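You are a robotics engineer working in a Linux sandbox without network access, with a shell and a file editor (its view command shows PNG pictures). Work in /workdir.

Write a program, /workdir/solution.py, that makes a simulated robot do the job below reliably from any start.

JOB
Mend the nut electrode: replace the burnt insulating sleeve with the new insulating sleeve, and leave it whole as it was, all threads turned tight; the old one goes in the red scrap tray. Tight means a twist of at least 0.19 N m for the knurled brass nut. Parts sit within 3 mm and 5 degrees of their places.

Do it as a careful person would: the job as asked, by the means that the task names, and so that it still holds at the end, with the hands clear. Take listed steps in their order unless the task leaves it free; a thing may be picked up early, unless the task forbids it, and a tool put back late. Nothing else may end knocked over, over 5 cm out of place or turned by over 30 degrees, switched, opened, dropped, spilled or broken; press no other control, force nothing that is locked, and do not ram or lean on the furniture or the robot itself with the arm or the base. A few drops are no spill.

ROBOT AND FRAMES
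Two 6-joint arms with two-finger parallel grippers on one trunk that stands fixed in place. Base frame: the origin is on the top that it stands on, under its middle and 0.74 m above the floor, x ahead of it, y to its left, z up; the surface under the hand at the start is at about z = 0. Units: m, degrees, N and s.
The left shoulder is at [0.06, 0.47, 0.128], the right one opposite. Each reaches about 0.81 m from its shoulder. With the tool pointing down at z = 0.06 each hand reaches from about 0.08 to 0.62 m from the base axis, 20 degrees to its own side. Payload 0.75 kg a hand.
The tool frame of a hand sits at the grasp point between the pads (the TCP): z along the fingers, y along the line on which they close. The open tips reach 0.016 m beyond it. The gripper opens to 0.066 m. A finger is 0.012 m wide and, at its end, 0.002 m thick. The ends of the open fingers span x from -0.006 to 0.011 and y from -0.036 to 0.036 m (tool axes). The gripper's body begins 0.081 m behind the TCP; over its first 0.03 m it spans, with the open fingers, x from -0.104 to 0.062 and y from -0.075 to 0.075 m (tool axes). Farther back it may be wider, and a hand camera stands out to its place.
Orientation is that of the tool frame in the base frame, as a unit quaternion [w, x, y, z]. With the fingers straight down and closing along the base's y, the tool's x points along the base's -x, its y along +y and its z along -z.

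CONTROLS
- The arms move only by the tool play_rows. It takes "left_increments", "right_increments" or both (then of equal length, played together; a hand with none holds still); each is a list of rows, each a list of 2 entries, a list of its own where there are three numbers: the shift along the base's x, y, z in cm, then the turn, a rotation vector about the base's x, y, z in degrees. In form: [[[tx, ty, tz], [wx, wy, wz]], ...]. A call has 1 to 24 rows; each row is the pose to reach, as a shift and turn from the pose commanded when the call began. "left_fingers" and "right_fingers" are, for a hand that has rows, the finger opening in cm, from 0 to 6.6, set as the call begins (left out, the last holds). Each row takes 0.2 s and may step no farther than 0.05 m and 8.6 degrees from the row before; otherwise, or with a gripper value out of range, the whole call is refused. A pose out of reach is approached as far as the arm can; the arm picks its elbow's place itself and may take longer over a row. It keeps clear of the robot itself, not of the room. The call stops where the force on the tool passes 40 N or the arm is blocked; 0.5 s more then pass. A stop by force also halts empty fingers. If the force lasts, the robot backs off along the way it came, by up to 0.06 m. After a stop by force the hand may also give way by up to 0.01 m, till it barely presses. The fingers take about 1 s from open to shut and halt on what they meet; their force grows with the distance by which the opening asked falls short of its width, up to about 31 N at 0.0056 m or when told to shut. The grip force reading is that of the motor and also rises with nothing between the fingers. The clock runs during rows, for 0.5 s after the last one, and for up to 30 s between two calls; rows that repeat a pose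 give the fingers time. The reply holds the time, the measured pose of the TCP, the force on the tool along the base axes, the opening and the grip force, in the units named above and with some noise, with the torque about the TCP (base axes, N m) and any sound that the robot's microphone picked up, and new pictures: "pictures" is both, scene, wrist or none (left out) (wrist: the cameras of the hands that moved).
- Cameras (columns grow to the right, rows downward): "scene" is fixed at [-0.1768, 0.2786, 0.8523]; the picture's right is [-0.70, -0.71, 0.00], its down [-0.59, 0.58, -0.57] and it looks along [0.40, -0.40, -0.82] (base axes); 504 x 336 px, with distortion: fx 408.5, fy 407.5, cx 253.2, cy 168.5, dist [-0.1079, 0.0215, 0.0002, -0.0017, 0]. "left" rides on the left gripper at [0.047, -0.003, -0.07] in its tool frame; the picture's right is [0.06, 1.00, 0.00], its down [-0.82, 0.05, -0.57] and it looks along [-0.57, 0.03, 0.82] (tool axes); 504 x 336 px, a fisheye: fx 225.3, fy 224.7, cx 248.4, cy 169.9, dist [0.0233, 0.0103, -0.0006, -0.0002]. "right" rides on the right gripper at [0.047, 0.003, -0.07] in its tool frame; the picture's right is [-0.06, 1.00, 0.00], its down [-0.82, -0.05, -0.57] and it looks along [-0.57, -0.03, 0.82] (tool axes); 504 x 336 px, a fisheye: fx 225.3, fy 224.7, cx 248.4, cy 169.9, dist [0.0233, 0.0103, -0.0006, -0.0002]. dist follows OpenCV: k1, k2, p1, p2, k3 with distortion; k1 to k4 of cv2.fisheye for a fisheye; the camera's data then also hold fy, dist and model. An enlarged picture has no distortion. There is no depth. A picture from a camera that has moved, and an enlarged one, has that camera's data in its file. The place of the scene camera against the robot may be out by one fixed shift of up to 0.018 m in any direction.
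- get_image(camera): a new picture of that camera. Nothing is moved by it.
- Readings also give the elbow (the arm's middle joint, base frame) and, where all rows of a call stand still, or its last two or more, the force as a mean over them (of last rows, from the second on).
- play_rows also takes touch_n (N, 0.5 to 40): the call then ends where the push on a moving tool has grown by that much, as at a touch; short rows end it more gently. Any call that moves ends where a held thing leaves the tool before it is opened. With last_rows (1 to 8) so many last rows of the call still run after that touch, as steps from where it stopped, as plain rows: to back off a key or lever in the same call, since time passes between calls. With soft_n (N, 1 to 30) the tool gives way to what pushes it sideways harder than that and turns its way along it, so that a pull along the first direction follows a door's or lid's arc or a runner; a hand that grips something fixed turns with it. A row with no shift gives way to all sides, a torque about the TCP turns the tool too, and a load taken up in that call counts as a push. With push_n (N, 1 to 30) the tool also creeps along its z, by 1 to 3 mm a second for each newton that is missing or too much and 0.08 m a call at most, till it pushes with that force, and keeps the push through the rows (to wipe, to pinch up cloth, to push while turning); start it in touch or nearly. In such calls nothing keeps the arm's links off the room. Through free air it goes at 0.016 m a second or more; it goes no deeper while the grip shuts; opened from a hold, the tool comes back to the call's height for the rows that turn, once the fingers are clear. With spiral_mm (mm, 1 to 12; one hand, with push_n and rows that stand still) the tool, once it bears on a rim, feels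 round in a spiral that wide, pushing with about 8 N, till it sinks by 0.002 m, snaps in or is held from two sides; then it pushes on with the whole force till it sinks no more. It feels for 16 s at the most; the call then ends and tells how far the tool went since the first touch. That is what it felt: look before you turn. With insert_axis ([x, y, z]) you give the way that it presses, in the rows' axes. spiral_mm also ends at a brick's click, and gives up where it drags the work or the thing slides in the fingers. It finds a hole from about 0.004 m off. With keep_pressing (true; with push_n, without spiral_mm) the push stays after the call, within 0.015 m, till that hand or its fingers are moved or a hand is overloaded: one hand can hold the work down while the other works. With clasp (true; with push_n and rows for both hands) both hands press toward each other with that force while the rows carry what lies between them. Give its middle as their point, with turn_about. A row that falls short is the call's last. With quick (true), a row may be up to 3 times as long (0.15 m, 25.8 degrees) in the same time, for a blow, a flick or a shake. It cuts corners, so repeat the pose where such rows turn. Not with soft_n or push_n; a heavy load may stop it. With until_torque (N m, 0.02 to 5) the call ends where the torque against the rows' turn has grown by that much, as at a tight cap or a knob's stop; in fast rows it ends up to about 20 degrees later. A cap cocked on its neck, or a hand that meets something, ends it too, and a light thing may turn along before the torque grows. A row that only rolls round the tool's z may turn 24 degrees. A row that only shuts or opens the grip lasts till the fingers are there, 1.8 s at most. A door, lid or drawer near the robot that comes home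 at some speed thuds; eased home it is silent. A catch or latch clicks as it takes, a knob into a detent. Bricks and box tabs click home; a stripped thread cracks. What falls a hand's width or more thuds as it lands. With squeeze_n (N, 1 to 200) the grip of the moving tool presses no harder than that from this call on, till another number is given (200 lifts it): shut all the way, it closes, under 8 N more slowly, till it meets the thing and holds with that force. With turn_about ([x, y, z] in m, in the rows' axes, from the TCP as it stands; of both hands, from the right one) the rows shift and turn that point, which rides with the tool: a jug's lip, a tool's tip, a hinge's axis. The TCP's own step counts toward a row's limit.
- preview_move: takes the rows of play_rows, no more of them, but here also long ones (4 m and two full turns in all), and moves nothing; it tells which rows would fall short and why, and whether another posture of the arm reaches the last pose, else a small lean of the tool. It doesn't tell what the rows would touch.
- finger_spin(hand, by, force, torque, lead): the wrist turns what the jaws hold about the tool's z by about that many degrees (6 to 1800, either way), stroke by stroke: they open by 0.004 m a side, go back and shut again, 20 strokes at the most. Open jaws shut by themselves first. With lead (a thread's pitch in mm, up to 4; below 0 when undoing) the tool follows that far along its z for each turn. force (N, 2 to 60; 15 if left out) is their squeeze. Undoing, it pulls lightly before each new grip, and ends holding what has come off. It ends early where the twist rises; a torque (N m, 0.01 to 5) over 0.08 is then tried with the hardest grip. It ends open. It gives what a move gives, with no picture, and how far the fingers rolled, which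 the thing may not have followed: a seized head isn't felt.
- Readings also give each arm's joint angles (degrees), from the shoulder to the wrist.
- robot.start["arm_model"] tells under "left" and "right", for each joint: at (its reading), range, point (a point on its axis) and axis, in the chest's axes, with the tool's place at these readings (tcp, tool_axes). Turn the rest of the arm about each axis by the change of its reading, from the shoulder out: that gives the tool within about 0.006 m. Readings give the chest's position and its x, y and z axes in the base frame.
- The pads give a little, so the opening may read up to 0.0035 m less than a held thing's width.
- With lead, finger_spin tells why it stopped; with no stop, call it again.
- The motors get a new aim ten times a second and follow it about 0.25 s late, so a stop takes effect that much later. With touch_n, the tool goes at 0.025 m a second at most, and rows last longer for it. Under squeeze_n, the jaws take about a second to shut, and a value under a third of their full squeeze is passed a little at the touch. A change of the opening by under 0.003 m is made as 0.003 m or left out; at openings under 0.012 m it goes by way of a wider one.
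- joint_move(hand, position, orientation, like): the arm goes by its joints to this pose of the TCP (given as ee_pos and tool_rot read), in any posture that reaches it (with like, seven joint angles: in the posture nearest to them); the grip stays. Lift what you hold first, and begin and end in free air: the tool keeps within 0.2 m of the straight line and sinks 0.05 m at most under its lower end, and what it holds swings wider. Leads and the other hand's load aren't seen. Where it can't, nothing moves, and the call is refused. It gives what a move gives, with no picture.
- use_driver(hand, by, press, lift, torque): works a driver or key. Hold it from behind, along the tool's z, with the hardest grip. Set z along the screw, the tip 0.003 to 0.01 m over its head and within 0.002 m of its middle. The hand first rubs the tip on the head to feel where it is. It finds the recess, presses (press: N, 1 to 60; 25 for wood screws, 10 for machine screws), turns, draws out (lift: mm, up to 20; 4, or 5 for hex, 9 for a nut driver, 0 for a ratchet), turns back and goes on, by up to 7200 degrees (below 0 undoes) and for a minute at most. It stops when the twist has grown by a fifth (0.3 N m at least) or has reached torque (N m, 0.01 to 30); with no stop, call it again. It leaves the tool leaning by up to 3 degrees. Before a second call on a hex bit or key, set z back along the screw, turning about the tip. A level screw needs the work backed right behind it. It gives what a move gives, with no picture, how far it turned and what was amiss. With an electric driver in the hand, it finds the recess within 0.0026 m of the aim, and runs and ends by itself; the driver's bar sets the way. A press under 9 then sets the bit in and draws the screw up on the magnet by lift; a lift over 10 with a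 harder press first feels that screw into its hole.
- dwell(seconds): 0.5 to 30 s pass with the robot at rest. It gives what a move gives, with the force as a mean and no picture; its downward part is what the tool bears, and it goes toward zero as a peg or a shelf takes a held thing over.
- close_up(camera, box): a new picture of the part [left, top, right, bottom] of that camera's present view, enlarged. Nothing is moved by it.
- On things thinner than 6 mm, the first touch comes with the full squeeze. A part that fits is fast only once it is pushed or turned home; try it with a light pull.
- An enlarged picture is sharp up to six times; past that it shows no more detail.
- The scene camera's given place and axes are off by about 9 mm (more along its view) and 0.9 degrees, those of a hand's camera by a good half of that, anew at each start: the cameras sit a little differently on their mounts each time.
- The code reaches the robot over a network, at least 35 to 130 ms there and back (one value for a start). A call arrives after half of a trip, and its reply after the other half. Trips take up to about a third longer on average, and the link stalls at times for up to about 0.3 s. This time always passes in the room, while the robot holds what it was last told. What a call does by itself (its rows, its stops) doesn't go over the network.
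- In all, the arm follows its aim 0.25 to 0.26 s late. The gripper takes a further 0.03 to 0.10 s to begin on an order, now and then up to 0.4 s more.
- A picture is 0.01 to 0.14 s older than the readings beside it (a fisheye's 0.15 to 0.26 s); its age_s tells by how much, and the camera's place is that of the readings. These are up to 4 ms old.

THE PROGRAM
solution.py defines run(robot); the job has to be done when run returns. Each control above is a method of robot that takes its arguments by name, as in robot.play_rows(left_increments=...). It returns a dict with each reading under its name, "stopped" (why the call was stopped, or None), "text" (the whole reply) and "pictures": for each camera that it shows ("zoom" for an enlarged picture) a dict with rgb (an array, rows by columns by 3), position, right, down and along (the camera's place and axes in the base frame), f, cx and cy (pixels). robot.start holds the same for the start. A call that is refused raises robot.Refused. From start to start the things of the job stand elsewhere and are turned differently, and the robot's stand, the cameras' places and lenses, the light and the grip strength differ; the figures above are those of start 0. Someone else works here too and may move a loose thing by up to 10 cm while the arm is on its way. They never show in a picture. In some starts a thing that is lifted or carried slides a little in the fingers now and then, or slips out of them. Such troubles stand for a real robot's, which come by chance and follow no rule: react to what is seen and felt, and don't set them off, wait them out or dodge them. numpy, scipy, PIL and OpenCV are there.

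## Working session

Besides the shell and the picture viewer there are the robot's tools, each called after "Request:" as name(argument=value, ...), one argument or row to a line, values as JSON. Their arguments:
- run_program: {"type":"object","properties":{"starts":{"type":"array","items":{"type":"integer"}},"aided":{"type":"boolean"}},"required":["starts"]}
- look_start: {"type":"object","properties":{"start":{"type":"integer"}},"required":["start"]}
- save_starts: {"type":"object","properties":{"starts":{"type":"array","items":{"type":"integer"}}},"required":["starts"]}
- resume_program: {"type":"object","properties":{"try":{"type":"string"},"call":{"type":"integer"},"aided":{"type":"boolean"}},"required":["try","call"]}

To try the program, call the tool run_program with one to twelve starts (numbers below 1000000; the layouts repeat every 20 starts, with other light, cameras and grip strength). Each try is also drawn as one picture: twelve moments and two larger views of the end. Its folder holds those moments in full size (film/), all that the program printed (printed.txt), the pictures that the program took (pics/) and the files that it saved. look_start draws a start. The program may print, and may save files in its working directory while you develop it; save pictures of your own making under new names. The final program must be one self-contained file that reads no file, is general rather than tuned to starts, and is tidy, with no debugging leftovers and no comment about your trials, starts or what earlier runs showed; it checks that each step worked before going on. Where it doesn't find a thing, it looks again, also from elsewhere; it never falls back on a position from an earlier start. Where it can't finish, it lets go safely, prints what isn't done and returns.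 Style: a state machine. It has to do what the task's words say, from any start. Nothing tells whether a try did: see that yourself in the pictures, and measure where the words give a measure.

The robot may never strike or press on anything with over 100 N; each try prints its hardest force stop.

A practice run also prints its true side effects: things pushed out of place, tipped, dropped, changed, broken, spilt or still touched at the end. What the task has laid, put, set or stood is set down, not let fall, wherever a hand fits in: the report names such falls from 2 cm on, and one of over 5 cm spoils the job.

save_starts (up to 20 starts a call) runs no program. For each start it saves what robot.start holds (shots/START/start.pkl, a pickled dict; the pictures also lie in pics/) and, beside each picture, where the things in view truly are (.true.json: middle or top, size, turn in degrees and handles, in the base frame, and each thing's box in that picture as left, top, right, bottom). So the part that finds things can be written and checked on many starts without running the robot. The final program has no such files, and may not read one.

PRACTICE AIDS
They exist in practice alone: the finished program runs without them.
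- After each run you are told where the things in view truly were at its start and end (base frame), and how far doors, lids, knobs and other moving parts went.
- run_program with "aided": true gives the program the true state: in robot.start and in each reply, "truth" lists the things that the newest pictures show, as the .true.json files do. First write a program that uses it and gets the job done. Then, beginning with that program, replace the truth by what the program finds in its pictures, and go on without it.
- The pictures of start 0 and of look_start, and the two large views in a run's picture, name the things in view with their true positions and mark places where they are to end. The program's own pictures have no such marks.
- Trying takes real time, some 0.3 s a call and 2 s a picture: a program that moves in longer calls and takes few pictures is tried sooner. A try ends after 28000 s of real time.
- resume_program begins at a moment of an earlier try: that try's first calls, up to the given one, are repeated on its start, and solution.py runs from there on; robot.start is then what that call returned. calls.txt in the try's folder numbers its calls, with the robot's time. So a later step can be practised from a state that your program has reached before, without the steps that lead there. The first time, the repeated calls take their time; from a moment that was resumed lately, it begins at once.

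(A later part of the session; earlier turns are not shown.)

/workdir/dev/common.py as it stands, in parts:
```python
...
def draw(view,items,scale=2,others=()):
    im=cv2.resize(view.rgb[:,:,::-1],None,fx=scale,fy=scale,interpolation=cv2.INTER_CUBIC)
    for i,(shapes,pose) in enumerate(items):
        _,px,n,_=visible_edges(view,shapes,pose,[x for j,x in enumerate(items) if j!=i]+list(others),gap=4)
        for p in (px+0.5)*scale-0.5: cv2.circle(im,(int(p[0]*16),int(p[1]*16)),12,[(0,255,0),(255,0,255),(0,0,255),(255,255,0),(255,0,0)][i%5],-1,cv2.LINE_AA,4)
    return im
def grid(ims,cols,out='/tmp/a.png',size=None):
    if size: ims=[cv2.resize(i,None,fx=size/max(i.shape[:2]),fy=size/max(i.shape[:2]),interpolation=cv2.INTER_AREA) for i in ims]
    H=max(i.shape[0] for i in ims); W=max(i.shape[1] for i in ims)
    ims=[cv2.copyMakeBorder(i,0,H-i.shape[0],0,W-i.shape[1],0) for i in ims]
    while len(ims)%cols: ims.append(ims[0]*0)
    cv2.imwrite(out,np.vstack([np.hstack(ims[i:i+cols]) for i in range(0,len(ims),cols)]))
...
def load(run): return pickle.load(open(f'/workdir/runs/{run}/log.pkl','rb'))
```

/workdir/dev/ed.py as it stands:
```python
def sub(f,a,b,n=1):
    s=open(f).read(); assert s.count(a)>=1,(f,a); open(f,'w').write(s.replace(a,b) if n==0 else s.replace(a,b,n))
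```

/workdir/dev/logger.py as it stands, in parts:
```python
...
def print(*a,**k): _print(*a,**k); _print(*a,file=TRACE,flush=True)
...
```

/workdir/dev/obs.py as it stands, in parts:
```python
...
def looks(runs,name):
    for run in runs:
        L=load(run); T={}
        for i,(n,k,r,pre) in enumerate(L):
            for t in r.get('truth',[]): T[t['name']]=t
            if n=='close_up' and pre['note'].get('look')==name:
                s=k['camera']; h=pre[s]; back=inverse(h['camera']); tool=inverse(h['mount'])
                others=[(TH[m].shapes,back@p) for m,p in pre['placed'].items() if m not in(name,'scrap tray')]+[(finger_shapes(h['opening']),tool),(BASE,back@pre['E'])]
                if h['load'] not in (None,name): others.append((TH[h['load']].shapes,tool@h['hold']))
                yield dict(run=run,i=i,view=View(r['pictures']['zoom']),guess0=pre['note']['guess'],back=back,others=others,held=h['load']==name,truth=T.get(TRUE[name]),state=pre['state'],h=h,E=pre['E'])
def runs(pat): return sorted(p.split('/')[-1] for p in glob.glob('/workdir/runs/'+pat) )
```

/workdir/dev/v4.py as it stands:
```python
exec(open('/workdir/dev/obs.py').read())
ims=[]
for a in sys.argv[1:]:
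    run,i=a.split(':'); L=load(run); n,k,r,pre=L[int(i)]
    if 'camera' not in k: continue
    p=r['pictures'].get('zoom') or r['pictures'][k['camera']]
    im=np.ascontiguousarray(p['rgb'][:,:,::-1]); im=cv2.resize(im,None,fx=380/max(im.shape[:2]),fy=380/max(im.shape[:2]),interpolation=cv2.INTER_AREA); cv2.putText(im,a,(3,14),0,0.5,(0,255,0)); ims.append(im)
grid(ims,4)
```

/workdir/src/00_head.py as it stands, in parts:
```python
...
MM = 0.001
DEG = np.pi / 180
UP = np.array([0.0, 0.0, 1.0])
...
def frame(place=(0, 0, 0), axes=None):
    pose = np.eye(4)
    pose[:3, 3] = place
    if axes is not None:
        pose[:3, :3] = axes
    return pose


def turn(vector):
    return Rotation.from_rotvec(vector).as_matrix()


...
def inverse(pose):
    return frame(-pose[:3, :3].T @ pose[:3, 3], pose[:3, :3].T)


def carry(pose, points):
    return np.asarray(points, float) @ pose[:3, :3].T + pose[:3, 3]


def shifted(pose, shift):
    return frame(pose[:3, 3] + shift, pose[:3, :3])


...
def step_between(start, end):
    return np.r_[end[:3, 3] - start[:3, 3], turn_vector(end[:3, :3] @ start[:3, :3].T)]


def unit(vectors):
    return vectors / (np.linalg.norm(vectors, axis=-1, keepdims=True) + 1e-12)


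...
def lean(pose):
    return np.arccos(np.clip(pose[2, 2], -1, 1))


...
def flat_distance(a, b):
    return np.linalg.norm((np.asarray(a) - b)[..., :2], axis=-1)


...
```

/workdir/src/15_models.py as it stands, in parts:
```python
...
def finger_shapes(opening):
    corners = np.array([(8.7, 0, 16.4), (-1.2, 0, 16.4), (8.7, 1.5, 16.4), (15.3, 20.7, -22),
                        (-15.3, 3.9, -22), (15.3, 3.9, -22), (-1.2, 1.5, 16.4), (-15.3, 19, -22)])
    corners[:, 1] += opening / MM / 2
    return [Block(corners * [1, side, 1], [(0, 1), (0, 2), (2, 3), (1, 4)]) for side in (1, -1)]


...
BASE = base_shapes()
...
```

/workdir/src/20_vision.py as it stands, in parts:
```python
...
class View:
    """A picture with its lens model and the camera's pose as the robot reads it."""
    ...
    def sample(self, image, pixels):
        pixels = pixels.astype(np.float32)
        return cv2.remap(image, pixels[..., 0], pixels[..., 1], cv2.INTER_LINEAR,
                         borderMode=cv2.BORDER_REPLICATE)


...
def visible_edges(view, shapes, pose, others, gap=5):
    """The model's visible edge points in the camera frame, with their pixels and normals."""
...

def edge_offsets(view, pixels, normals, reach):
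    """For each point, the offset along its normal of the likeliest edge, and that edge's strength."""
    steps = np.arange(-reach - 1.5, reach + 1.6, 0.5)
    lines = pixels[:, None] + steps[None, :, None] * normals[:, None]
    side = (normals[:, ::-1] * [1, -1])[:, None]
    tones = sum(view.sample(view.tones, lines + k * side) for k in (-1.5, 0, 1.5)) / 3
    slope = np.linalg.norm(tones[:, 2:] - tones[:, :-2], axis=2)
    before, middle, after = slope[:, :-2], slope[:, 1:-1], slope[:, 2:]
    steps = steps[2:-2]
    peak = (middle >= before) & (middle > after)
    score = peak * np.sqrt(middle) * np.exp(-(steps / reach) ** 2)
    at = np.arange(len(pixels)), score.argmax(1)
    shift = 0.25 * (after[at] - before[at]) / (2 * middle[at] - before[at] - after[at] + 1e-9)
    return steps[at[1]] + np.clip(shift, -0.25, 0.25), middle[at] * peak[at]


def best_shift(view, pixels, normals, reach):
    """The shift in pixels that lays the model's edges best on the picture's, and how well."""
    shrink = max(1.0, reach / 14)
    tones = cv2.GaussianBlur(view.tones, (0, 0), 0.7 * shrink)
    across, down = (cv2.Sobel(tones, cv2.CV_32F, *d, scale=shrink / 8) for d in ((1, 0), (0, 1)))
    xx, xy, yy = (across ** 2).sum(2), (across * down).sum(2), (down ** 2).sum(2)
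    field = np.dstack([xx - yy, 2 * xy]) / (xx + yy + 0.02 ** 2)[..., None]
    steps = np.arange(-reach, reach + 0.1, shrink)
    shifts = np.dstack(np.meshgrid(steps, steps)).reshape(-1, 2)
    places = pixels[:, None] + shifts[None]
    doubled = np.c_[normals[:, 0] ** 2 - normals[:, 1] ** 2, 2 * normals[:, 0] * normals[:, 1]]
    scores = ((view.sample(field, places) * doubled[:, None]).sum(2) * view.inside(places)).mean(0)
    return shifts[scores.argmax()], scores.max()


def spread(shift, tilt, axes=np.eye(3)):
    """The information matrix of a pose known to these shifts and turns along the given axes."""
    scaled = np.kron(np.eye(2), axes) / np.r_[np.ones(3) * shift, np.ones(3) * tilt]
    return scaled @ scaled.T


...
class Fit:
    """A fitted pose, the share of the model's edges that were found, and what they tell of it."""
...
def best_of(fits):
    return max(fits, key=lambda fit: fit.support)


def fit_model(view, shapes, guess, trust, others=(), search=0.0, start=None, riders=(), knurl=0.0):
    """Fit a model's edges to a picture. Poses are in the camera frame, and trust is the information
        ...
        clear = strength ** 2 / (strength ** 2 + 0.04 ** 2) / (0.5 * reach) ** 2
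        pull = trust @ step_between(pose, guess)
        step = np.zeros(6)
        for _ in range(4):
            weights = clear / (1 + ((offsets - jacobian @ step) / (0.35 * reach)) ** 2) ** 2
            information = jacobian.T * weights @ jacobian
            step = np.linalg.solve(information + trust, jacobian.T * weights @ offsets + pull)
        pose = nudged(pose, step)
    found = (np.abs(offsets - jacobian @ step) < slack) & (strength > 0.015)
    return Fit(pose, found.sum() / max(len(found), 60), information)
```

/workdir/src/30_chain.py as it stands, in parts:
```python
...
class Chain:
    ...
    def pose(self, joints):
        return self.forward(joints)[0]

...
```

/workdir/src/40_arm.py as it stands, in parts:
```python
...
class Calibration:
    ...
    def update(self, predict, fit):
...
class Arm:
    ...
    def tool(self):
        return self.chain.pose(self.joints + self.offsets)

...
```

View /tmp/a.png

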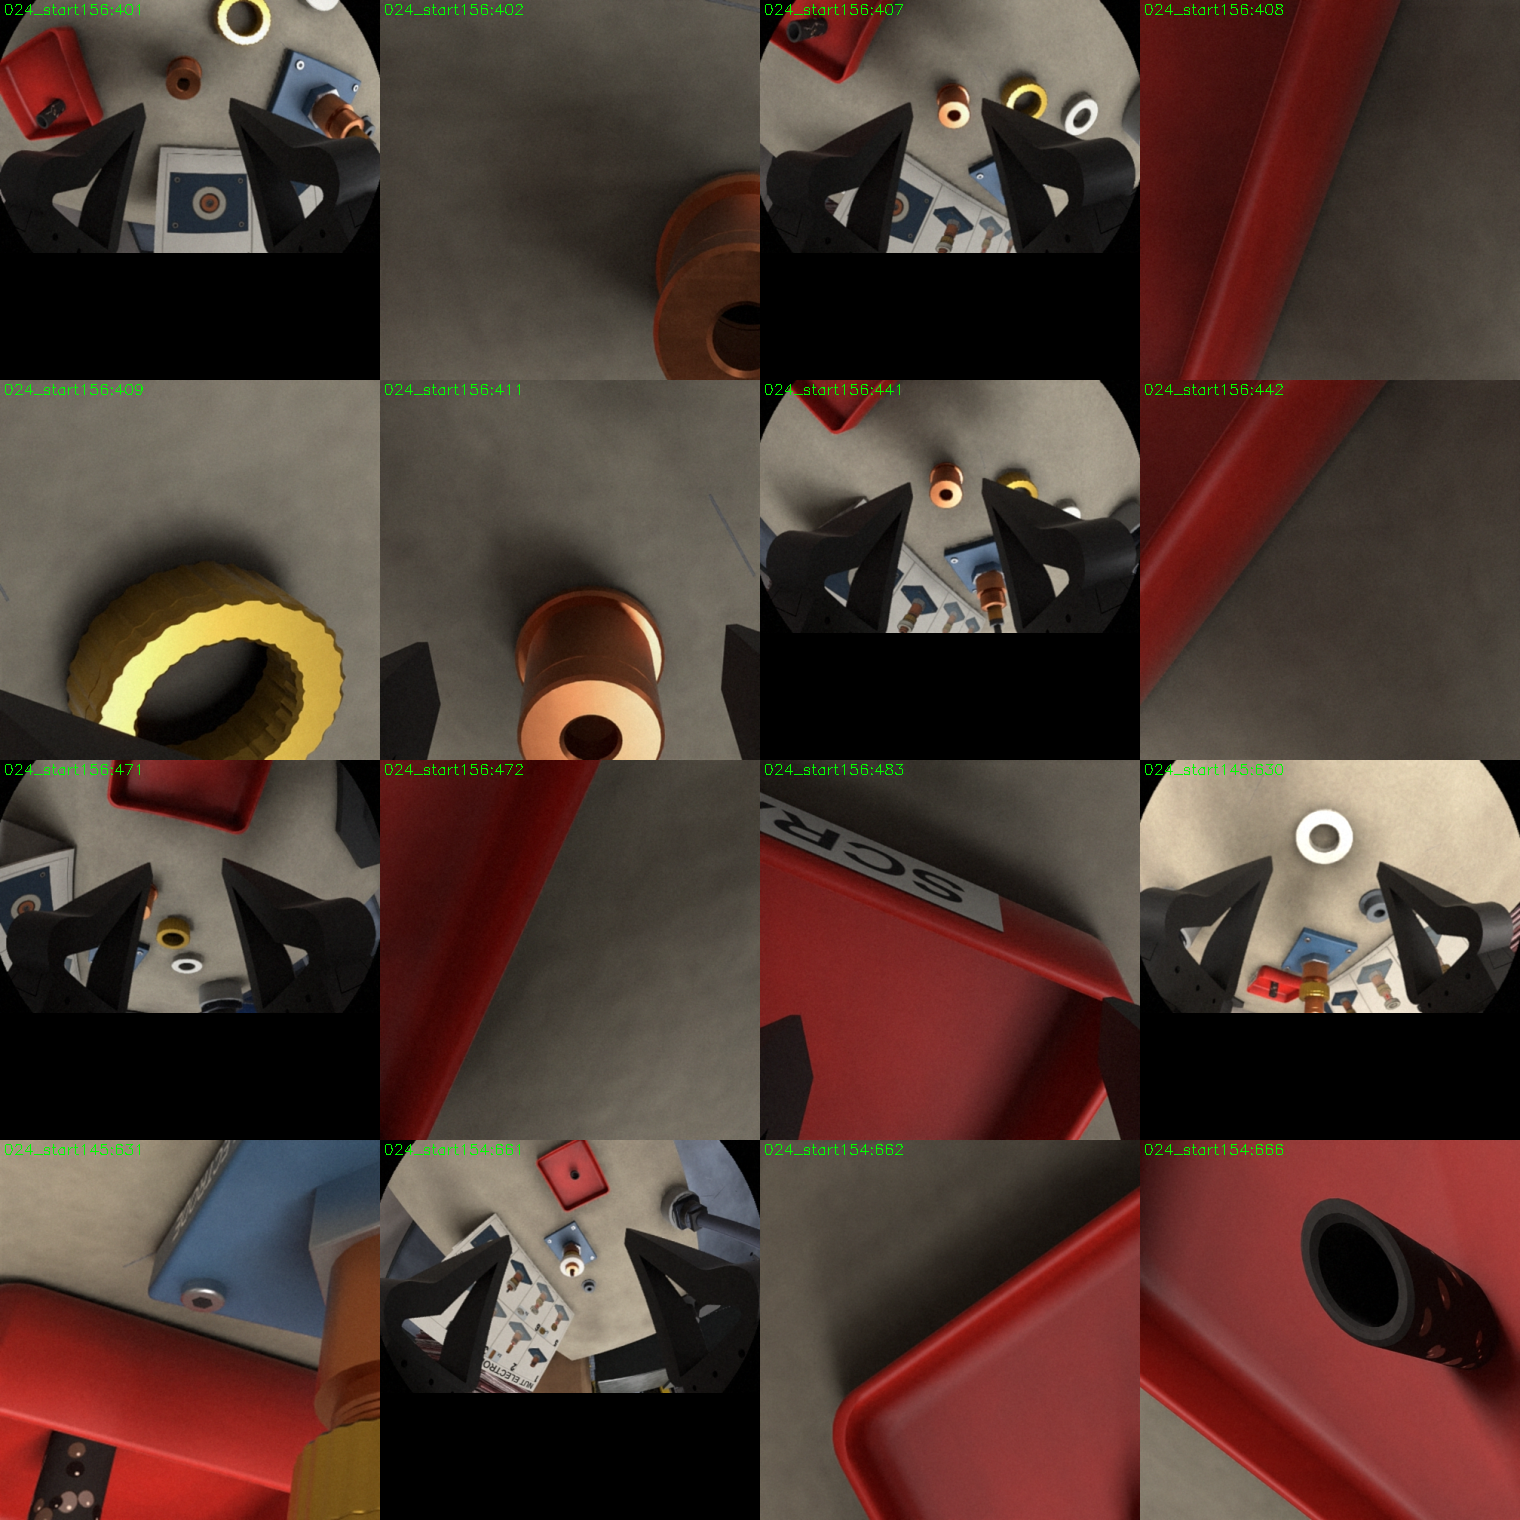

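```bash
cd /workdir && cat > dev/u1.py <<'E'
# dataset of best fits with labels
exec(open('/workdir/dev/obs.py').read())
from multiprocessing import Pool
def one(run):
    out=[]; rng=np.random.default_rng(0)
    for name,th in TH.items():
        if name=='scrap tray': continue
        for o in looks([run],name):
            L=None; g=o['guess0']; back=o['back']; v=o['view']
            gs=o['guesses']
            if len(gs)>30: gs=gs[::4]
            n=len(gs); search=2*MM if o['held'] or o['state'] in('fit','unscrew','tighten','take_off') else 10*MM
            tilt=1.5*DEG if n<=3 else 4*DEG
            trust=spread([search,search,3*MM],tilt,back[:3,:3])
            fit=best_of(fit_model(v,th.shapes,back@x,trust,o['others'],search,knurl=th.knurl) for x in gs)
            p=inverse(back)@fit.pose; t=o['truth']; mid=carry(p,th.middle)
            good=t is not None and np.linalg.norm(mid-t['centre'])<(0.016 if n!=3 or search>3*MM else 0.012) and abs(lean(p)/DEG-t['tilt'])<10
            _,px,nr,_=visible_edges(v,th.shapes,fit.pose,o['others'])
            slack=max(1.2,th.knurl*v.f[0]/np.linalg.norm(fit.pose[:3,3]))
            out.append(dict(run=run,i=o['i'],name=name,good=good,support=fit.support,px=px,nr=nr,slack=slack,held=o['held'],state=o['state'],n=n))
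            if good and rng.random()<0.35:
                # the same picture, another thing's model
                t2=TH[rng.choice([m for m in TH if m not in (name,'scrap tray','new sleeve' if name=='burnt sleeve' else 'burnt sleeve' if name=='new sleeve' else '')])]
                fit=best_of(fit_model(v,t2.shapes,back@x,trust,o['others'],search,knurl=t2.knurl) for x in gs[:3])
                _,px,nr,_=visible_edges(v,t2.shapes,fit.pose,o['others'])
                out.append(dict(run=run,i=o['i'],name=t2.name,good=None,support=fit.support,px=px,nr=nr,slack=max(1.2,t2.knurl*v.f[0]/np.linalg.norm(fit.pose[:3,3])),held=o['held'],state=o['state'],n=n))
    return out
with Pool(2) as p: D=sum(p.map(one,runs('024_*')+runs('023_*')),[])
pickle.dump(D,open('/tmp/fits.pkl','wb')); print(len(D),Counter(d['good'] for d in D))
E
sed -i "s/guess0=pre\['note'\]\['guess'\],/guess0=pre['note']['guess'],guesses=pre['note'].get('guesses'),/" dev/obs.py; time OMP_NUM_THREADS=1 OPENBLAS_NUM_THREADS=1 python3 dev/u1.py
```

```text
903 Counter({np.True_: 646, None: 204, np.False_: 53})
real	3m25.376s
user	5m45.214s
sys	0m15.557s
```

```bash
cd /workdir && cat > dev/u2.py <<'E'
exec(open('/workdir/dev/obs.py').read())
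D=pickle.load(open('/tmp/fits.pkl','rb')); cache={}
def view(d):
    if cache.get('run')!=d['run']: cache.update(run=d['run'],L=load(d['run']))
    return View(cache['L'][d['i']][2]['pictures']['zoom'])
def profile(v,px,nr,side,R=10):
    steps=np.arange(-R,R+0.1,0.5); lines=px[:,None]+steps[None,:,None]*nr[:,None]; s=(nr[:,::-1]*[1,-1])[:,None]
    tones=sum(v.sample(v.tones,lines+k*s) for k in side)/len(side)
    return steps[1:-1],np.linalg.norm(tones[:,2:]-tones[:,:-2],axis=2),tones
def measures(v,d):
    px,nr,slack=d['px'],d['nr'],d['slack']; m={'old':d['support']}
    if len(px)<15: return None
    for tag,side in (('a',(-1.5,0,1.5)),('b',(-4,-2,0,2,4))):
        steps,slope,_=profile(v,px,nr,side)
        peak=np.zeros_like(slope,bool); peak[:,1:-1]=(slope[:,1:-1]>=slope[:,:-2])&(slope[:,1:-1]>slope[:,2:])
        st=(slope*peak)[:,np.abs(steps)<=slack+0.05].max(1); bg=np.median(slope,1)
        for k in (2,2.5,3,4): m[tag+'%g'%k]=(st>k*bg).sum()/max(len(px),60)
    return m
rows=[]
for d in D:
    m=measures(view(d),d)
    if m: d['m']=m; rows.append(d)
pickle.dump(rows,open('/tmp/fits2.pkl','wb'))
for k in rows[0]['m']:
    T=np.array([d['m'][k] for d in rows if d['good']]); F=np.array([d['m'][k] for d in rows if d['good'] is not None and not d['good']]); N=np.array([d['m'][k] for d in rows if d['good'] is None])
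    print('%5s'%k,'true',np.percentile(T,[0,0.5,2,10,50]),'false',np.percentile(F,[50,80,90,100]),'other',np.percentile(N,[50,90,98,100]))
for name in TH:
    R=[d for d in rows if d['good'] and d['name']==name]
    if R: print(name,len(R),[(k,np.percentile([d['m'][k] for d in R],[0,5,50]).round(2).tolist()) for k in ('old','a2.5','b2.5','b3')])
E
python3 dev/u2.py
```

```text
  old true [0.196 0.659 0.786 0.832 0.928] false [0.484 0.644 0.708 0.973] other [0.345 0.618 0.825 0.869]
   a2 true [0.196 0.545 0.642 0.72  0.857] false [0.127 0.21  0.272 0.926] other [0.205 0.378 0.775 0.859]
 a2.5 true [0.145 0.518 0.583 0.657 0.814] false [0.042 0.162 0.241 0.91 ] other [0.149 0.348 0.746 0.776]
   a3 true [0.104 0.483 0.519 0.59  0.769] false [0.023 0.133 0.232 0.894] other [0.131 0.329 0.724 0.734]
   a4 true [0.08  0.375 0.418 0.486 0.679] false [0.015 0.111 0.208 0.814] other [0.106 0.278 0.647 0.668]
   b2 true [0.178 0.54  0.627 0.714 0.863] false [0.124 0.205 0.291 0.92 ] other [0.189 0.372 0.773 0.859]
 b2.5 true [0.122 0.512 0.575 0.645 0.821] false [0.041 0.149 0.241 0.91 ] other [0.134 0.341 0.736 0.772]
   b3 true [0.086 0.477 0.514 0.591 0.772] false [0.024 0.131 0.219 0.872] other [0.117 0.327 0.71  0.74 ]
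   b4 true [0.047 0.379 0.418 0.487 0.687] false [0.008 0.105 0.188 0.83 ] other [0.096 0.266 0.653 0.679]
pin holder 34 [('old', [0.2, 0.77, 0.93]), ('a2.5', [0.15, 0.64, 0.84]), ('b2.5', [0.12, 0.64, 0.86]), ('b3', [0.09, 0.58, 0.79])]
burnt sleeve 58 [('old', [0.66, 0.85, 0.95]), ('a2.5', [0.27, 0.66, 0.81]), ('b2.5', [0.25, 0.68, 0.82]), ('b3', [0.23, 0.64, 0.78])]
new sleeve 67 [('old', [0.66, 0.88, 0.97]), ('a2.5', [0.66, 0.74, 0.86]), ('b2.5', [0.63, 0.74, 0.87]), ('b3', [0.6, 0.71, 0.84])]
guide pin 129 [('old', [0.84, 0.87, 0.94]), ('a2.5', [0.58, 0.7, 0.83]), ('b2.5', [0.64, 0.72, 0.84]), ('b3', [0.57, 0.65, 0.79])]
copper head 108 [('old', [0.78, 0.83, 0.91]), ('a2.5', [0.59, 0.65, 0.78]), ('b2.5', [0.6, 0.66, 0.78]), ('b3', [0.54, 0.59, 0.72])]
brass nut 136 [('old', [0.74, 0.79, 0.86]), ('a2.5', [0.54, 0.57, 0.7]), ('b2.5', [0.52, 0.57, 0.67]), ('b3', [0.48, 0.51, 0.62])]
spatter ring 114 [('old', [0.46, 0.89, 0.96]), ('a2.5', [0.28, 0.84, 0.94]), ('b2.5', [0.28, 0.85, 0.94]), ('b3', [0.27, 0.82, 0.93])]
```

```bash
cd /workdir && python3 - <<'E'
import pickle
R=pickle.load(open('/tmp/fits2.pkl','rb'))
f=lambda d:print(d['run'],d['i'],d['name'],d['state'],'held' if d['held'] else '','n',d['n'],'pts',len(d['px']),'old %.2f new %.2f'%(d['m']['old'],d['m']['a2']))
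print('true'); [f(d) for d in sorted([d for d in R if d['good']],key=lambda d:d['m']['a2'])[:12]]
print('false'); [f(d) for d in sorted([d for d in R if d['good'] is not None and not d['good']],key=lambda d:-d['m']['a2'])[:9]]
print('other'); [f(d) for d in sorted([d for d in R if d['good'] is None],key=lambda d:-d['m']['a2'])[:22]]
E
grep -h "plate\|fingers" runs/024_*/trace.txt | awk '{print $2,$4}' | sort | awk '{k=$1; a[k]=a[k]" "$2; n[k]++} END{for(k in a) print k,n[k],substr(a[k],1,150)}'
```

```text
true
024_start152 250 pin holder holster  n 3 pts 337 old 0.20 new 0.20
024_start154 666 burnt sleeve pick_up  n 1 pts 146 old 0.66 new 0.31
024_start145 76 spatter ring park held n 3 pts 429 old 0.46 new 0.32
024_start143 248 pin holder holster  n 3 pts 324 old 0.64 new 0.53
024_start149 644 brass nut tighten  n 3 pts 225 old 0.78 new 0.60
024_start157 429 brass nut pick_up  n 3 pts 256 old 0.79 new 0.60
024_start149 90 brass nut unscrew  n 3 pts 224 old 0.80 new 0.60
024_start153 632 brass nut tighten  n 3 pts 198 old 0.79 new 0.61
024_start145 466 brass nut fit  n 3 pts 237 old 0.79 new 0.62
024_start157 621 brass nut tighten  n 3 pts 233 old 0.79 new 0.63
024_start153 483 brass nut fit  n 3 pts 215 old 0.78 new 0.63
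024_start153 443 brass nut pick_up  n 3 pts 216 old 0.74 new 0.63
false
023_start130 362 guide pin pick_up held n 3 pts 188 old 0.97 new 0.93
023_start130 248 guide pin holster held n 3 pts 192 old 0.95 new 0.88
023_start130 206 copper head park held n 3 pts 531 old 0.94 new 0.82
024_start152 22 new sleeve calibrate  n 25 pts 169 old 0.86 new 0.75
024_start159 663 burnt sleeve search  n 25 pts 65 old 0.29 new 0.32
024_start145 622 spatter ring search  n 7 pts 198 old 0.62 new 0.27
024_start155 629 spatter ring search  n 28 pts 292 old 0.45 new 0.27
024_start152 456 brass nut search  n 36 pts 124 old 0.43 new 0.27
024_start152 455 brass nut search  n 9 pts 132 old 0.38 new 0.25
other
024_start149 644 copper head tighten  n 3 pts 85 old 0.87 new 0.86
024_start152 505 copper head fit  n 3 pts 75 old 0.72 new 0.81
023_start131 274 pin holder holster  n 3 pts 395 old 0.81 new 0.80
024_start149 357 pin holder pick_up  n 3 pts 342 old 0.82 new 0.80
024_start152 280 pin holder holster  n 3 pts 374 old 0.78 new 0.78
023_start130 264 pin holder holster  n 3 pts 436 old 0.79 new 0.77
024_start143 266 pin holder holster  n 3 pts 415 old 0.84 new 0.77
024_start157 269 pin holder holster  n 3 pts 395 old 0.77 new 0.75
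024_start156 262 pin holder holster  n 3 pts 193 old 0.82 new 0.74
024_start145 345 pin holder pick_up  n 3 pts 164 old 0.85 new 0.73
024_start157 468 copper head tighten  n 3 pts 102 old 0.74 new 0.73
024_start140 272 pin holder holster  n 3 pts 170 old 0.75 new 0.72
024_start140 481 copper head tighten  n 3 pts 162 old 0.69 new 0.63
024_start155 245 new sleeve holster  n 3 pts 75 old 0.48 new 0.52
024_start145 266 pin holder take_off  n 3 pts 540 old 0.53 new 0.49
024_start143 477 copper head tighten  n 3 pts 68 old 0.65 new 0.47
023_start131 483 copper head tighten  n 3 pts 139 old 0.50 new 0.44
024_start145 609 copper head tighten  n 3 pts 162 old 0.65 new 0.41
024_start140 254 new sleeve holster  n 3 pts 179 old 0.54 new 0.41
023_start130 83 copper head park  n 3 pts 424 old 0.31 new 0.40
024_start152 667 copper head pick_up  n 3 pts 302 old 0.35 new 0.38
024_start153 235 new sleeve take_off  n 3 pts 328 old 0.54 new 0.37
the 4  shut shut shut shut
plate 215  0.79 0.86 0.88 0.89 0.89 0.90 0.90 0.90 0.90 0.91 0.91 0.91 0.91 0.91 0.92 0.92 0.92 0.92 0.92 0.92 0.92 0.92 0.92 0.92 0.92 0.92 0.92 0.92 0.92 0.92
fingers 26  0.52 0.59 0.62 0.96 0.97 0.98 0.98 0.98 0.98 0.99 0.99 0.99 0.99 0.99 0.99 1.00 1.00 1.00 1.00 1.00 1.00 1.00 1.00 1.00 1.00 1.00
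```

```bash
cd /workdir && python3 - <<'E'
exec(open('dev/ed.py').read())
s=open('src/20_vision.py').read()
a=s.index('def edge_offsets'); b=s.index('def best_shift')
s=s[:a]+'''def slopes_across(view, pixels, normals, reach):
    """Steps along the points' normals, the picture's slope at each, and where that slope peaks."""
    steps = np.arange(-reach - 0.5, reach + 0.6, 0.5)
    lines = pixels[:, None] + steps[None, :, None] * normals[:, None]
    side = (normals[:, ::-1] * [1, -1])[:, None]
    tones = sum(view.sample(view.tones, lines + k * side) for k in (-1.5, 0, 1.5)) / 3
    slope = np.linalg.norm(tones[:, 2:] - tones[:, :-2], axis=2)
    peak = (slope[:, 1:-1] >= slope[:, :-2]) & (slope[:, 1:-1] > slope[:, 2:])
    return steps[1:-1], slope, np.pad(peak, ((0, 0), (1, 1)))


def edge_offsets(view, pixels, normals, reach):
    """For each point, the offset along its normal of the likeliest edge, and that edge's strength."""
    steps, slope, peak = slopes_across(view, pixels, normals, reach + 1)
    rows = np.arange(len(pixels))
    best = np.maximum((peak * np.sqrt(slope) * np.exp(-(steps / reach) ** 2)).argmax(1), 1)
    before, middle, after = (slope[rows, best + k] for k in (-1, 0, 1))
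    shift = 0.25 * (after - before) / (2 * middle - before - after + 1e-9)
    return steps[best] + np.clip(shift, -0.25, 0.25), middle * peak[rows, best]


def edge_share(view, pixels, normals, slack):
    """The share of the points that lie on an edge which stands out from the grain beside it."""
    steps, slope, peak = slopes_across(view, pixels, normals, 9.5)
    found = (slope * peak)[:, np.abs(steps) <= slack].max(1) > 2 * np.median(slope, axis=1)
    return found.sum() / max(len(found), 60)


'''+s[b:]
s=s.replace('''    found = (np.abs(offsets - jacobian @ step) < slack) & (strength > 0.015)
    return Fit(pose, found.sum() / max(len(found), 60), information)


''','''    pixels = pixels + normals * (jacobian @ step)[:, None]
    return Fit(pose, edge_share(view, pixels, normals, slack), information)
''')
open('src/20_vision.py','w').write(s)
E
tail -5 src/20_vision.py | cat -A | cut -c1-60; head -3 src/25_scan.py | cat -A | cut -c1-40
cat > dev/u3.py <<'E'
exec(open('/workdir/dev/obs.py').read())
from multiprocessing import Pool
def one(run):
    L=load(run); out=[]; first={}
    for i,(n,k,r,pre) in enumerate(L):
        if n!='close_up' or pre['note'].get('look') not in('base','fingers'): continue
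        h=pre[k['camera']]; v=View(r['pictures']['zoom']); back=inverse(h['camera']); tool=inverse(h['mount'])
        if pre['note']['look']=='fingers':
            fit=best_of(fit_model(v,finger_shapes(h['opening']),tool,spread(5*MM,0.4*DEG),search=0.012,start=shifted(tool,unit(tool[:3,3])*d*MM)) for d in (-6,-3,0,3,6))
            out.append(('fingers',run,i,fit.support,0)); continue
        st=[m for m,p in pre['placed'].items() if flat_distance(p[:3,3],pre['E'][:3,3])<1e-6]
        others=[(TH[m].shapes,back@p) for m,p in pre['placed'].items() if m not in st+['scrap tray']]+[(finger_shapes(h['opening']),tool)]
        if h['load']: others.append((TH[h['load']].shapes,tool@h['hold']))
        rough=pre['state']=='calibrate'; far=h['tool'][2,3]>0.25
        search,tilts=(0.015,(-4,0,4)) if far else (0.018,(-2,0,2)) if rough else (0.003,(0,))
        g=back@pre['E']; trust=spread(0.01+search,2*DEG+np.ptp(tilts)*DEG)
        fits=[fit_model(v,BASE,g,trust,others,search,riders=[(TH[m].shapes,frame(UP*TH[m].seat)) for m in st],start=g@frame(axes=turn([a*DEG,b*DEG,0]))) for a in tilts for b in tilts]
        b=best_of(fits); wrong=[f.support for f in fits if np.linalg.norm(f.pose[:3,3]-b.pose[:3,3])>2*MM or np.linalg.norm(step_between(f.pose,b.pose)[3:])>1*DEG]
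        out.append(('far' if far else 'rough' if rough else 'near',run,i,b.support,max(wrong+[0])))
    return out
with Pool(2) as p: D=sum(p.map(one,runs('024_*')),[])
for k in ('fingers','far','rough','near'):
    R=sorted([d for d in D if d[0]==k],key=lambda d:d[3]); print(k,len(R),np.percentile([d[3] for d in R],[0,5,20,50]),'wrong',np.percentile([d[4] for d in R],[50,90,100]),[(d[1][-3:],d[2],round(float(d[3]),2)) for d in R[:5]])
E
time OMP_NUM_THREADS=1 OPENBLAS_NUM_THREADS=1 python3 dev/u3.py
```

```text
            step = np.linalg.solve(information + trust, jaco
        pose = nudged(pose, step)$
    found = (np.abs(offsets - jacobian @ step) < slack) & (s
    return Fit(pose, found.sum() / max(len(found), 60), info
$
$
$
# --------------------------------------
fingers 26 [0.515 0.595 0.975 0.99 ] wrong [0. 0. 0.] [('149', 35, 0.52), ('149', 31, 0.59), ('149', 33, 0.62), ('155', 11, 0.96), ('156', 31, 0.97)]
far 24 [0.549 0.643 0.886 0.948] wrong [0.632 0.794 0.859] [('152', 34, 0.55), ('158', 34, 0.64), ('149', 38, 0.68), ('145', 34, 0.77), ('154', 14, 0.86)]
rough 48 [0.881 0.947 0.963 0.976] wrong [0. 0. 0.] [('154', 18, 0.88), ('156', 18, 0.93), ('159', 18, 0.95), ('155', 16, 0.95), ('158', 38, 0.96)]
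near 143 [0.785 0.907 0.923 0.941] wrong [0. 0. 0.] [('157', 662, 0.79), ('158', 322, 0.89), ('159', 364, 0.89), ('153', 485, 0.9), ('153', 338, 0.9)]
real	0m56.473s
user	1m45.060s
sys	0m4.759s
```

```bash
cd /workdir && python3 - <<'E'
exec(open('dev/ed.py').read())
sub('src/20_vision.py','''    found = (np.abs(offsets - jacobian @ step) < slack) & (strength > 0.015)
    return Fit(pose, found.sum() / max(len(found), 60), information)
''','''    pixels = pixels + normals * (jacobian @ step)[:, None]
    return Fit(pose, edge_share(view, pixels, normals, slack), information)
''')
E
OMP_NUM_THREADS=1 OPENBLAS_NUM_THREADS=1 python3 dev/u3.py; head -24 runs/024_start149/trace.txt | sed 's/  */ /g' | cut -c1-150;  python3 dev/v4.py 024_start149:{11,31,33,35,38} 024_start152:34 024_start158:34 024_start145:34
```

```text
fingers 26 [0.448 0.568 0.975 0.988] wrong [0. 0. 0.] [('149', 35, 0.45), ('149', 31, 0.55), ('149', 33, 0.61), ('153', 11, 0.96), ('155', 11, 0.97)]
far 24 [0.34  0.462 0.681 0.818] wrong [0.529 0.643 0.709] [('152', 34, 0.34), ('158', 34, 0.45), ('149', 38, 0.55), ('145', 34, 0.64), ('157', 34, 0.68)]
rough 48 [0.854 0.932 0.957 0.972] wrong [0. 0. 0.] [('154', 18, 0.85), ('154', 16, 0.93), ('159', 18, 0.93), ('149', 18, 0.94), ('157', 16, 0.94)]
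near 143 [0.763 0.876 0.91  0.929] wrong [0. 0. 0.] [('157', 662, 0.76), ('154', 216, 0.85), ('149', 454, 0.85), ('159', 364, 0.86), ('159', 173, 0.86)]
 0 == wake None t=0
 3 == wake None t=7
 6 == calibrate None t=12
 11 fingers left 1.00
 14 plate left 0.95 [ 0.06 3.2 -0.3 -1.25 -2.05 -1.34] E [243.94 25.11]
 16 plate left 0.99 [ 5.5 -1.04 -4.91 -0.12 -0.28 0.08] E [250.72 22.31]
 18 plate left 0.97 [ 0.58 0.32 0.1 -0.18 -0.04 -0.16] E [251.06 22.35]
 20 found scrap tray [ 215.8 -298.82 0. ] was False T [0.216, -0.296] z0.0 tilt 0 yaw -78.0
 21 see pin holder 0.85 n1 [ 3.44 -1.05 -0.88] lean 0.3 at [269.75 162.85 -0.88] T [0.27, 0.16] z0.0 tilt 0 yaw -90.0
 21 found pin holder [269.75 162.85 0. ] was False T [0.27, 0.16] z0.0 tilt 0 yaw -90.0
 22 see new sleeve 0.84 n25 [ 3.29 -4.75 -4. ] lean 0.4 at [201.61 -85.79 -4. ] T [0.198, -0.083] z0.0 tilt 0 yaw 25.0
 22 found new sleeve [201.61 -85.79 0. ] was False T [0.198, -0.083] z0.0 tilt 0 yaw 25.0
 26 == calibrate None t=45
 31 fingers right 0.59
 33 fingers right 0.62
 35 fingers right 0.52
 38 plate right 0.97 [ 18.98 -0.6 -23.77 -1.22 2.66 -2.96] E [245.98 20.01]
 40 plate right 1.00 [ 6.79 -7.05 -1.13 0.21 0.53 0.16] E [248.56 21.34]
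 42 plate right 0.98 [-3.64 -5.48 -3.89 -0.25 -0.04 -0.01] E [247.78 20.77]
 46 found scrap tray [ 214.32 -299.76 0. ] was [ 215.8 -298.82] T [0.216, -0.296] z0.0 tilt 0 yaw -78.0
 48 == take_off spatter ring t=80
 51 heading -67 twist 0 tilt 0 gap 14 room gap 95 at [249. 18. 100.]
 53 plate left 0.96 [-0.17 0.07 -0.2 0.03 -0.39 -0.27] E [248.03 20.67]
 54 see spatter ring 0.97 [0.74 0.4 0.35] lean 0.7 at [248.77 21.07 80.35] T [0.25, 0.02] z0.08 tilt 0 yaw -90.0
```

View /tmp/a.png

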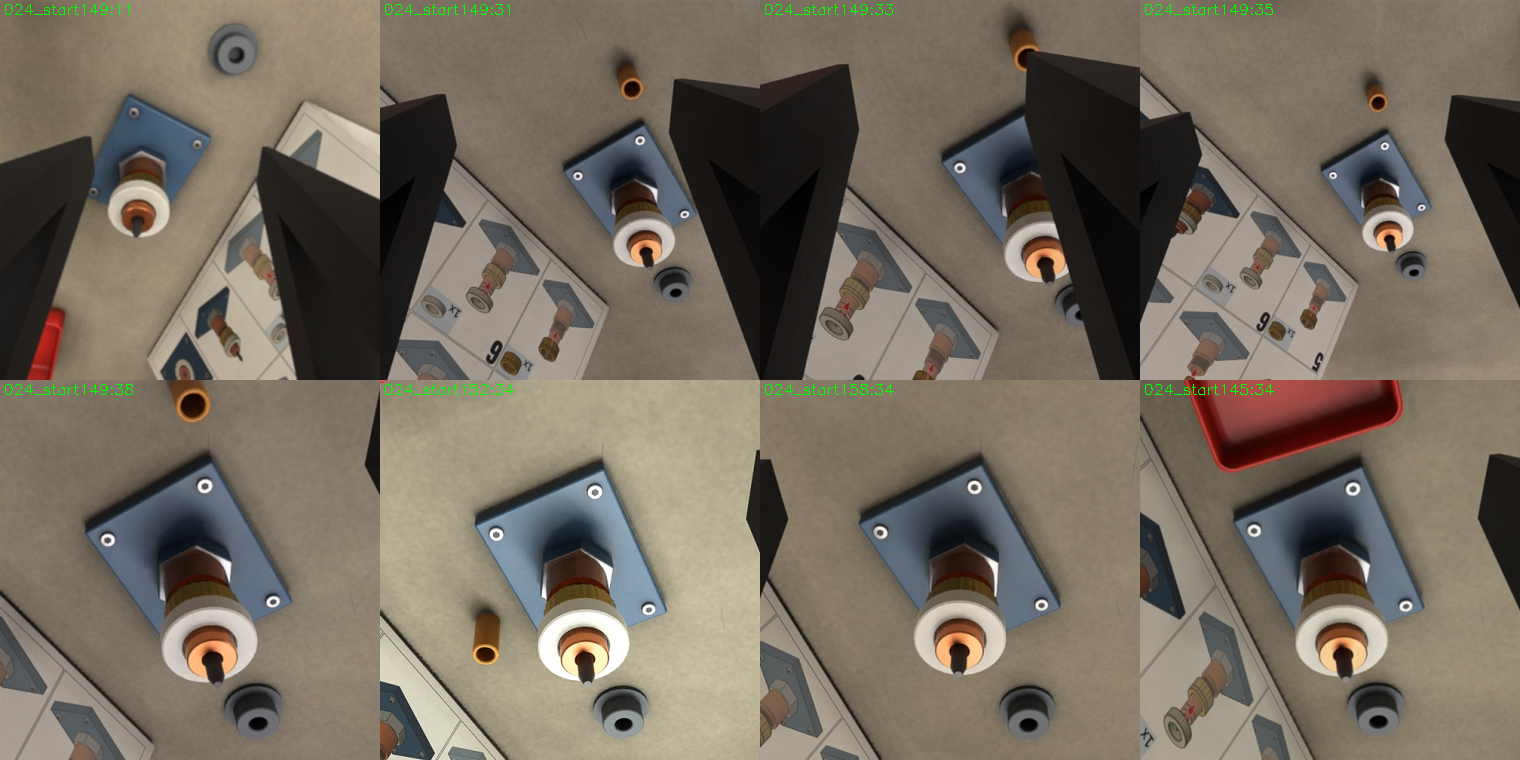

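```bash
cd /workdir && cat > dev/u4.py <<'E'
exec(open('/workdir/dev/obs.py').read())
ims=[]
for run in runs('024_*')+runs('021_*'):
  L=load(run)
  for i,(n,k,r,pre) in enumerate(L[:40]):
    if n!='close_up' or pre['note'].get('look')!='fingers': continue
    h=pre[k['camera']]; v=View(r['pictures']['zoom']); tool=inverse(h['mount'])
    fs=[fit_model(v,finger_shapes(h['opening']),tool,spread(5*MM,0.4*DEG),search=0.012,start=shifted(tool,unit(tool[:3,3])*d*MM)) for d in range(-15,16,3)]
    b=best_of(fs); print(run,i,k['camera'],np.round([f.support for f in fs],1),(step_between(tool,b.pose)/np.r_[[MM]*3,[DEG]*3]).round(1))
    if '149' in run and i>20: ims.append(draw(v,[(finger_shapes(h['opening']),b.pose),(finger_shapes(h['opening']),tool)],1))
grid(ims,3)
E
python3 dev/u4.py
```

```text
024_start140 11 left [0.9 0.7 0.7 0.7 1.  1.  1.  1.  1.  1.  1. ] [-5.1  2.3  6.2 -0.4 -0.4  0.4]
024_start140 31 right [0.7 0.7 0.7 0.7 1.  1.  1.  1.  1.  0.4 0.4] [-5.2  7.1  1.5  0.1  0.3 -0.2]
024_start143 11 left [0.7 0.7 1.  1.  1.  1.  1.  1.  0.6 0.5 0.5] [ 2.6 -1.3 -1.7 -0.1 -0.  -0.1]
024_start143 31 right [0.7 1.  1.  1.  1.  1.  1.  1.  0.5 0.6 0.6] [ 4.7  0.1 -4.4 -0.3  0.6  0.1]
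024_start145 11 left [0.8 0.7 0.7 0.7 1.  1.  1.  1.  1.  1.  1. ] [-0.8  0.3  6.6 -0.4 -0.7 -0.1]
024_start145 31 right [0.7 0.7 1.  1.  1.  1.  1.  1.  0.5 0.6 0.4] [ 5.   1.3 -0.6 -0.7  0.5 -0.1]
024_start149 11 left [0.8 0.7 0.7 0.7 1.  1.  1.  1.  1.  1.  0.7] [-4.7  1.1  5.2 -0.3 -0.6  0.1]
024_start149 31 right [0.9 0.6 0.6 0.5 0.5 0.6 0.5 0.4 0.4 0.3 0.3] [ -0.9  -4.8 -19.6  -0.    0.2  -0.3]
024_start149 33 right [0.9 0.6 0.6 0.6 0.6 0.2 0.4 0.4 0.4 0.4 0.4] [ -0.9  -5.  -19.1  -0.3   0.2  -0.3]
024_start149 35 right [0.7 0.6 0.6 0.4 0.4 0.4 0.4 0.4 0.4 0.3 0.4] [ -0.9  -6.5 -18.1  -0.   -0.   -0.1]
024_start152 11 left [0.7 0.7 1.  1.  1.  1.  1.  1.  0.7 0.6 0.7] [-2.9  1.3 -2.8  0.  -0.5 -0.1]
024_start152 31 right [0.7 0.8 1.  1.  1.  1.  1.  1.  0.7 0.5 0.4] [-2.5 -1.6 -4.  -0.2  0.2 -0.1]
024_start153 11 left [1.  1.  1.  1.  1.  0.6 0.5 0.5 0.5 0.3 0.4] [ 0.8 -4.5 -9.9  0.1 -0.5  0.4]
024_start153 31 right [0.9 0.8 0.7 0.7 0.7 1.  1.  1.  1.  1.  1. ] [ 4.1 -0.4  6.8 -0.5  0.5  0.4]
024_start154 11 left [1.  1.  1.  1.  1.  1.  0.6 0.6 0.6 0.6 0.5] [-1.  -2.1 -7.1 -0.4 -0.5  0.2]
024_start154 31 right [0.7 0.7 1.  1.  1.  1.  1.  1.  0.6 0.6 0.5] [ 0.3 -2.1 -2.2  0.2  0.1 -0.1]
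024_start155 11 left [0.7 0.7 0.7 1.  1.  1.  1.  1.  1.  0.7 0.7] [-2.3 -4.2  0.6 -0.2 -0.8 -0.2]
024_start155 31 right [0.7 0.7 1.  1.  1.  1.  1.  0.6 0.7 0.7 0.5] [ 0.8  1.2 -2.9  0.2  0.8  0.2]
024_start156 11 left [0.6 0.6 0.7 0.9 1.  1.  1.  1.  1.  0.7 0.7] [ 3.1  2.9  3.1 -0.1 -0.6  0.4]
024_start156 31 right [0.7 0.6 0.7 1.  1.  1.  1.  1.  1.  0.7 0.7] [-0.3  2.7  1.8  0.   0.4  0.2]
024_start157 11 left [0.8 0.8 0.8 0.7 0.7 1.  1.  1.  1.  1.  1. ] [-3.2  5.5 10.  -0.3 -0.5 -0.3]
024_start157 31 right [0.6 0.8 0.8 0.8 1.  1.  1.  1.  1.  0.6 0.6] [-9.1 -2.3  0.1 -0.6 -0.   0.1]
024_start158 11 left [0.9 1.  1.  1.  1.  1.  1.  1.  0.6 0.6 0.4] [ 2.7 -1.9 -4.6 -0.5  0.   0.4]
024_start158 31 right [0.7 0.7 0.9 0.9 1.  1.  1.  1.  1.  1.  0.7] [-2.9 -3.2  3.8 -0.3  0.3 -0.2]
024_start159 11 left [0.8 0.8 0.8 1.  1.  1.  1.  1.  1.  1.  1. ] [ 1.3 -3.4  2.1 -0.2 -0.2 -0. ]
024_start159 31 right [0.6 1.  1.  1.  1.  1.  0.6 0.4 0.4 0.5 0.5] [-0.4 -4.2 -6.2 -0.4  0.7  0. ]
021_start121 9 left [0.7 0.7 0.7 1.  1.  1.  1.  1.  1.  0.7 0.7] [-2.4 -2.8  0.8 -0.4 -0.3  0.1]
021_start121 29 right [1.  1.  1.  1.  0.6 1.  1.  1.  0.5 0.5 0.5] [ -1.1   0.6 -11.2   0.4  -0.1   0.1]
021_start122 9 left [0.7 0.7 1.  1.  1.  1.  1.  1.  0.7 0.7 0.5] [-0.8  2.3 -1.5 -0.4 -0.3  0.4]
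021_start122 29 right [0.7 1.  1.  1.  1.  1.  0.7 0.7 0.6 0.6 0.6] [ 3.6  1.  -4.  -0.6  0.5 -1. ]
021_start124 9 left [0.3 0.4 0.7 0.7 0.7 0.7 1.  1.  1.  1.  1. ] [-4.9  0.2  9.1  0.1 -0.7  0.3]
021_start124 29 right [1.  1.  1.  0.6 0.4 0.5 0.5 0.5 0.5 0.5 0.5] [ -3.7   5.4 -12.   -0.2   0.4   0.1]
021_start124 31 right [0.9 0.9 0.9 1.  0.5 0.4 0.4 0.4 0.4 0.5 0.4] [ -3.7   5.3 -11.5  -0.1   0.5   0. ]
021_start126 9 left [1.  1.  1.  1.  1.  1.  0.6 0.7 0.7 0.7 0.6] [-0.7 -3.1 -5.9 -0.6 -0.2  0.4]
021_start126 29 right [0.7 0.7 0.7 1.  1.  1.  1.  1.  0.7 0.7 0.5] [-0.5 -1.8  0.4 -0.4  0.3  0.5]
021_start127 9 left [0.6 0.6 0.8 0.8 1.  1.  1.  1.  0.7 0.6 0.6] [ 5.6 -2.   2.2  0.  -0.2 -0.2]
021_start127 29 right [0.6 1.  1.  1.  1.  0.6 0.5 0.5 0.5 0.5 0.5] [ 2.4 -2.5 -6.4 -0.6  0.3 -0.1]
021_start128 9 left [0.7 0.7 0.7 1.  1.  1.  1.  1.  1.  0.5 0.5] [ 1.8  0.6  0.8  0.  -0.1  0.5]
021_start128 29 right [0.7 0.7 0.9 1.  1.  1.  1.  0.7 0.7 0.7 0.5] [-4.2 -1.3 -0.3 -0.2 -0.1 -0.5]
021_start130 9 left [0.6 0.6 1.  1.  1.  1.  1.  1.  0.7 0.7 0.5] [-3.7  6.5  0.7 -0.1 -0.8 -0. ]
021_start130 29 right [1.  1.  1.  1.  1.  0.6 0.7 0.7 0.5 0.5 0.5] [ 2.3  0.8 -8.5 -0.   0.6 -0.1]
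021_start131 9 left [0.8 0.7 0.7 0.7 0.7 1.  1.  1.  1.  1.  1. ] [-5.8 -3.   5.8  0.3 -0.   0. ]
021_start131 29 right [0.8 0.7 0.7 0.7 1.  1.  1.  1.  1.  1.  1. ] [ 0.7  4.   5.  -0.4  1.   0.2]
021_start132 9 left [1.  1.  1.  1.  1.  1.  0.6 0.6 0.7 0.5 0.5] [ 1.4 -2.3 -7.5 -0.2 -0.   0.4]
021_start132 29 right [0.8 0.7 1.  1.  1.  1.  1.  1.  1.  1.  0.5] [-5.   5.9  0.1 -0.2  0.2  0.1]
021_start133 9 left [0.7 0.7 1.  1.  1.  1.  1.  1.  1.  1.  0.5] [-1.8  1.7 -2.   0.2 -0.5  0.1]
021_start133 29 right [0.7 0.7 1.  1.  1.  1.  1.  0.8 0.7 0.7 0.7] [ 1.4  2.4 -1.7 -0.4  0.1 -0.1]
021_start134 9 left [1.  1.  1.  1.  1.  0.7 0.6 0.5 0.4 0.5 0.5] [ 4.2  1.  -9.8 -0.1 -0.3  0.5]
021_start134 29 right [0.7 0.7 0.7 0.6 1.  1.  1.  1.  1.  1.  0.7] [ 2.5 -3.9  2.9 -0.4  0.6 -0.1]
021_start137 9 left [0.8 0.7 0.9 0.7 1.  1.  1.  1.  1.  1.  0.7] [-1.5  0.9  5.1 -0.7 -1.   0.3]
021_start137 29 right [0.9 0.8 0.8 0.8 1.  1.  1.  1.  1.  0.7 0.7] [-2.2 -1.5  2.9  0.8  0.1 -0.4]
```

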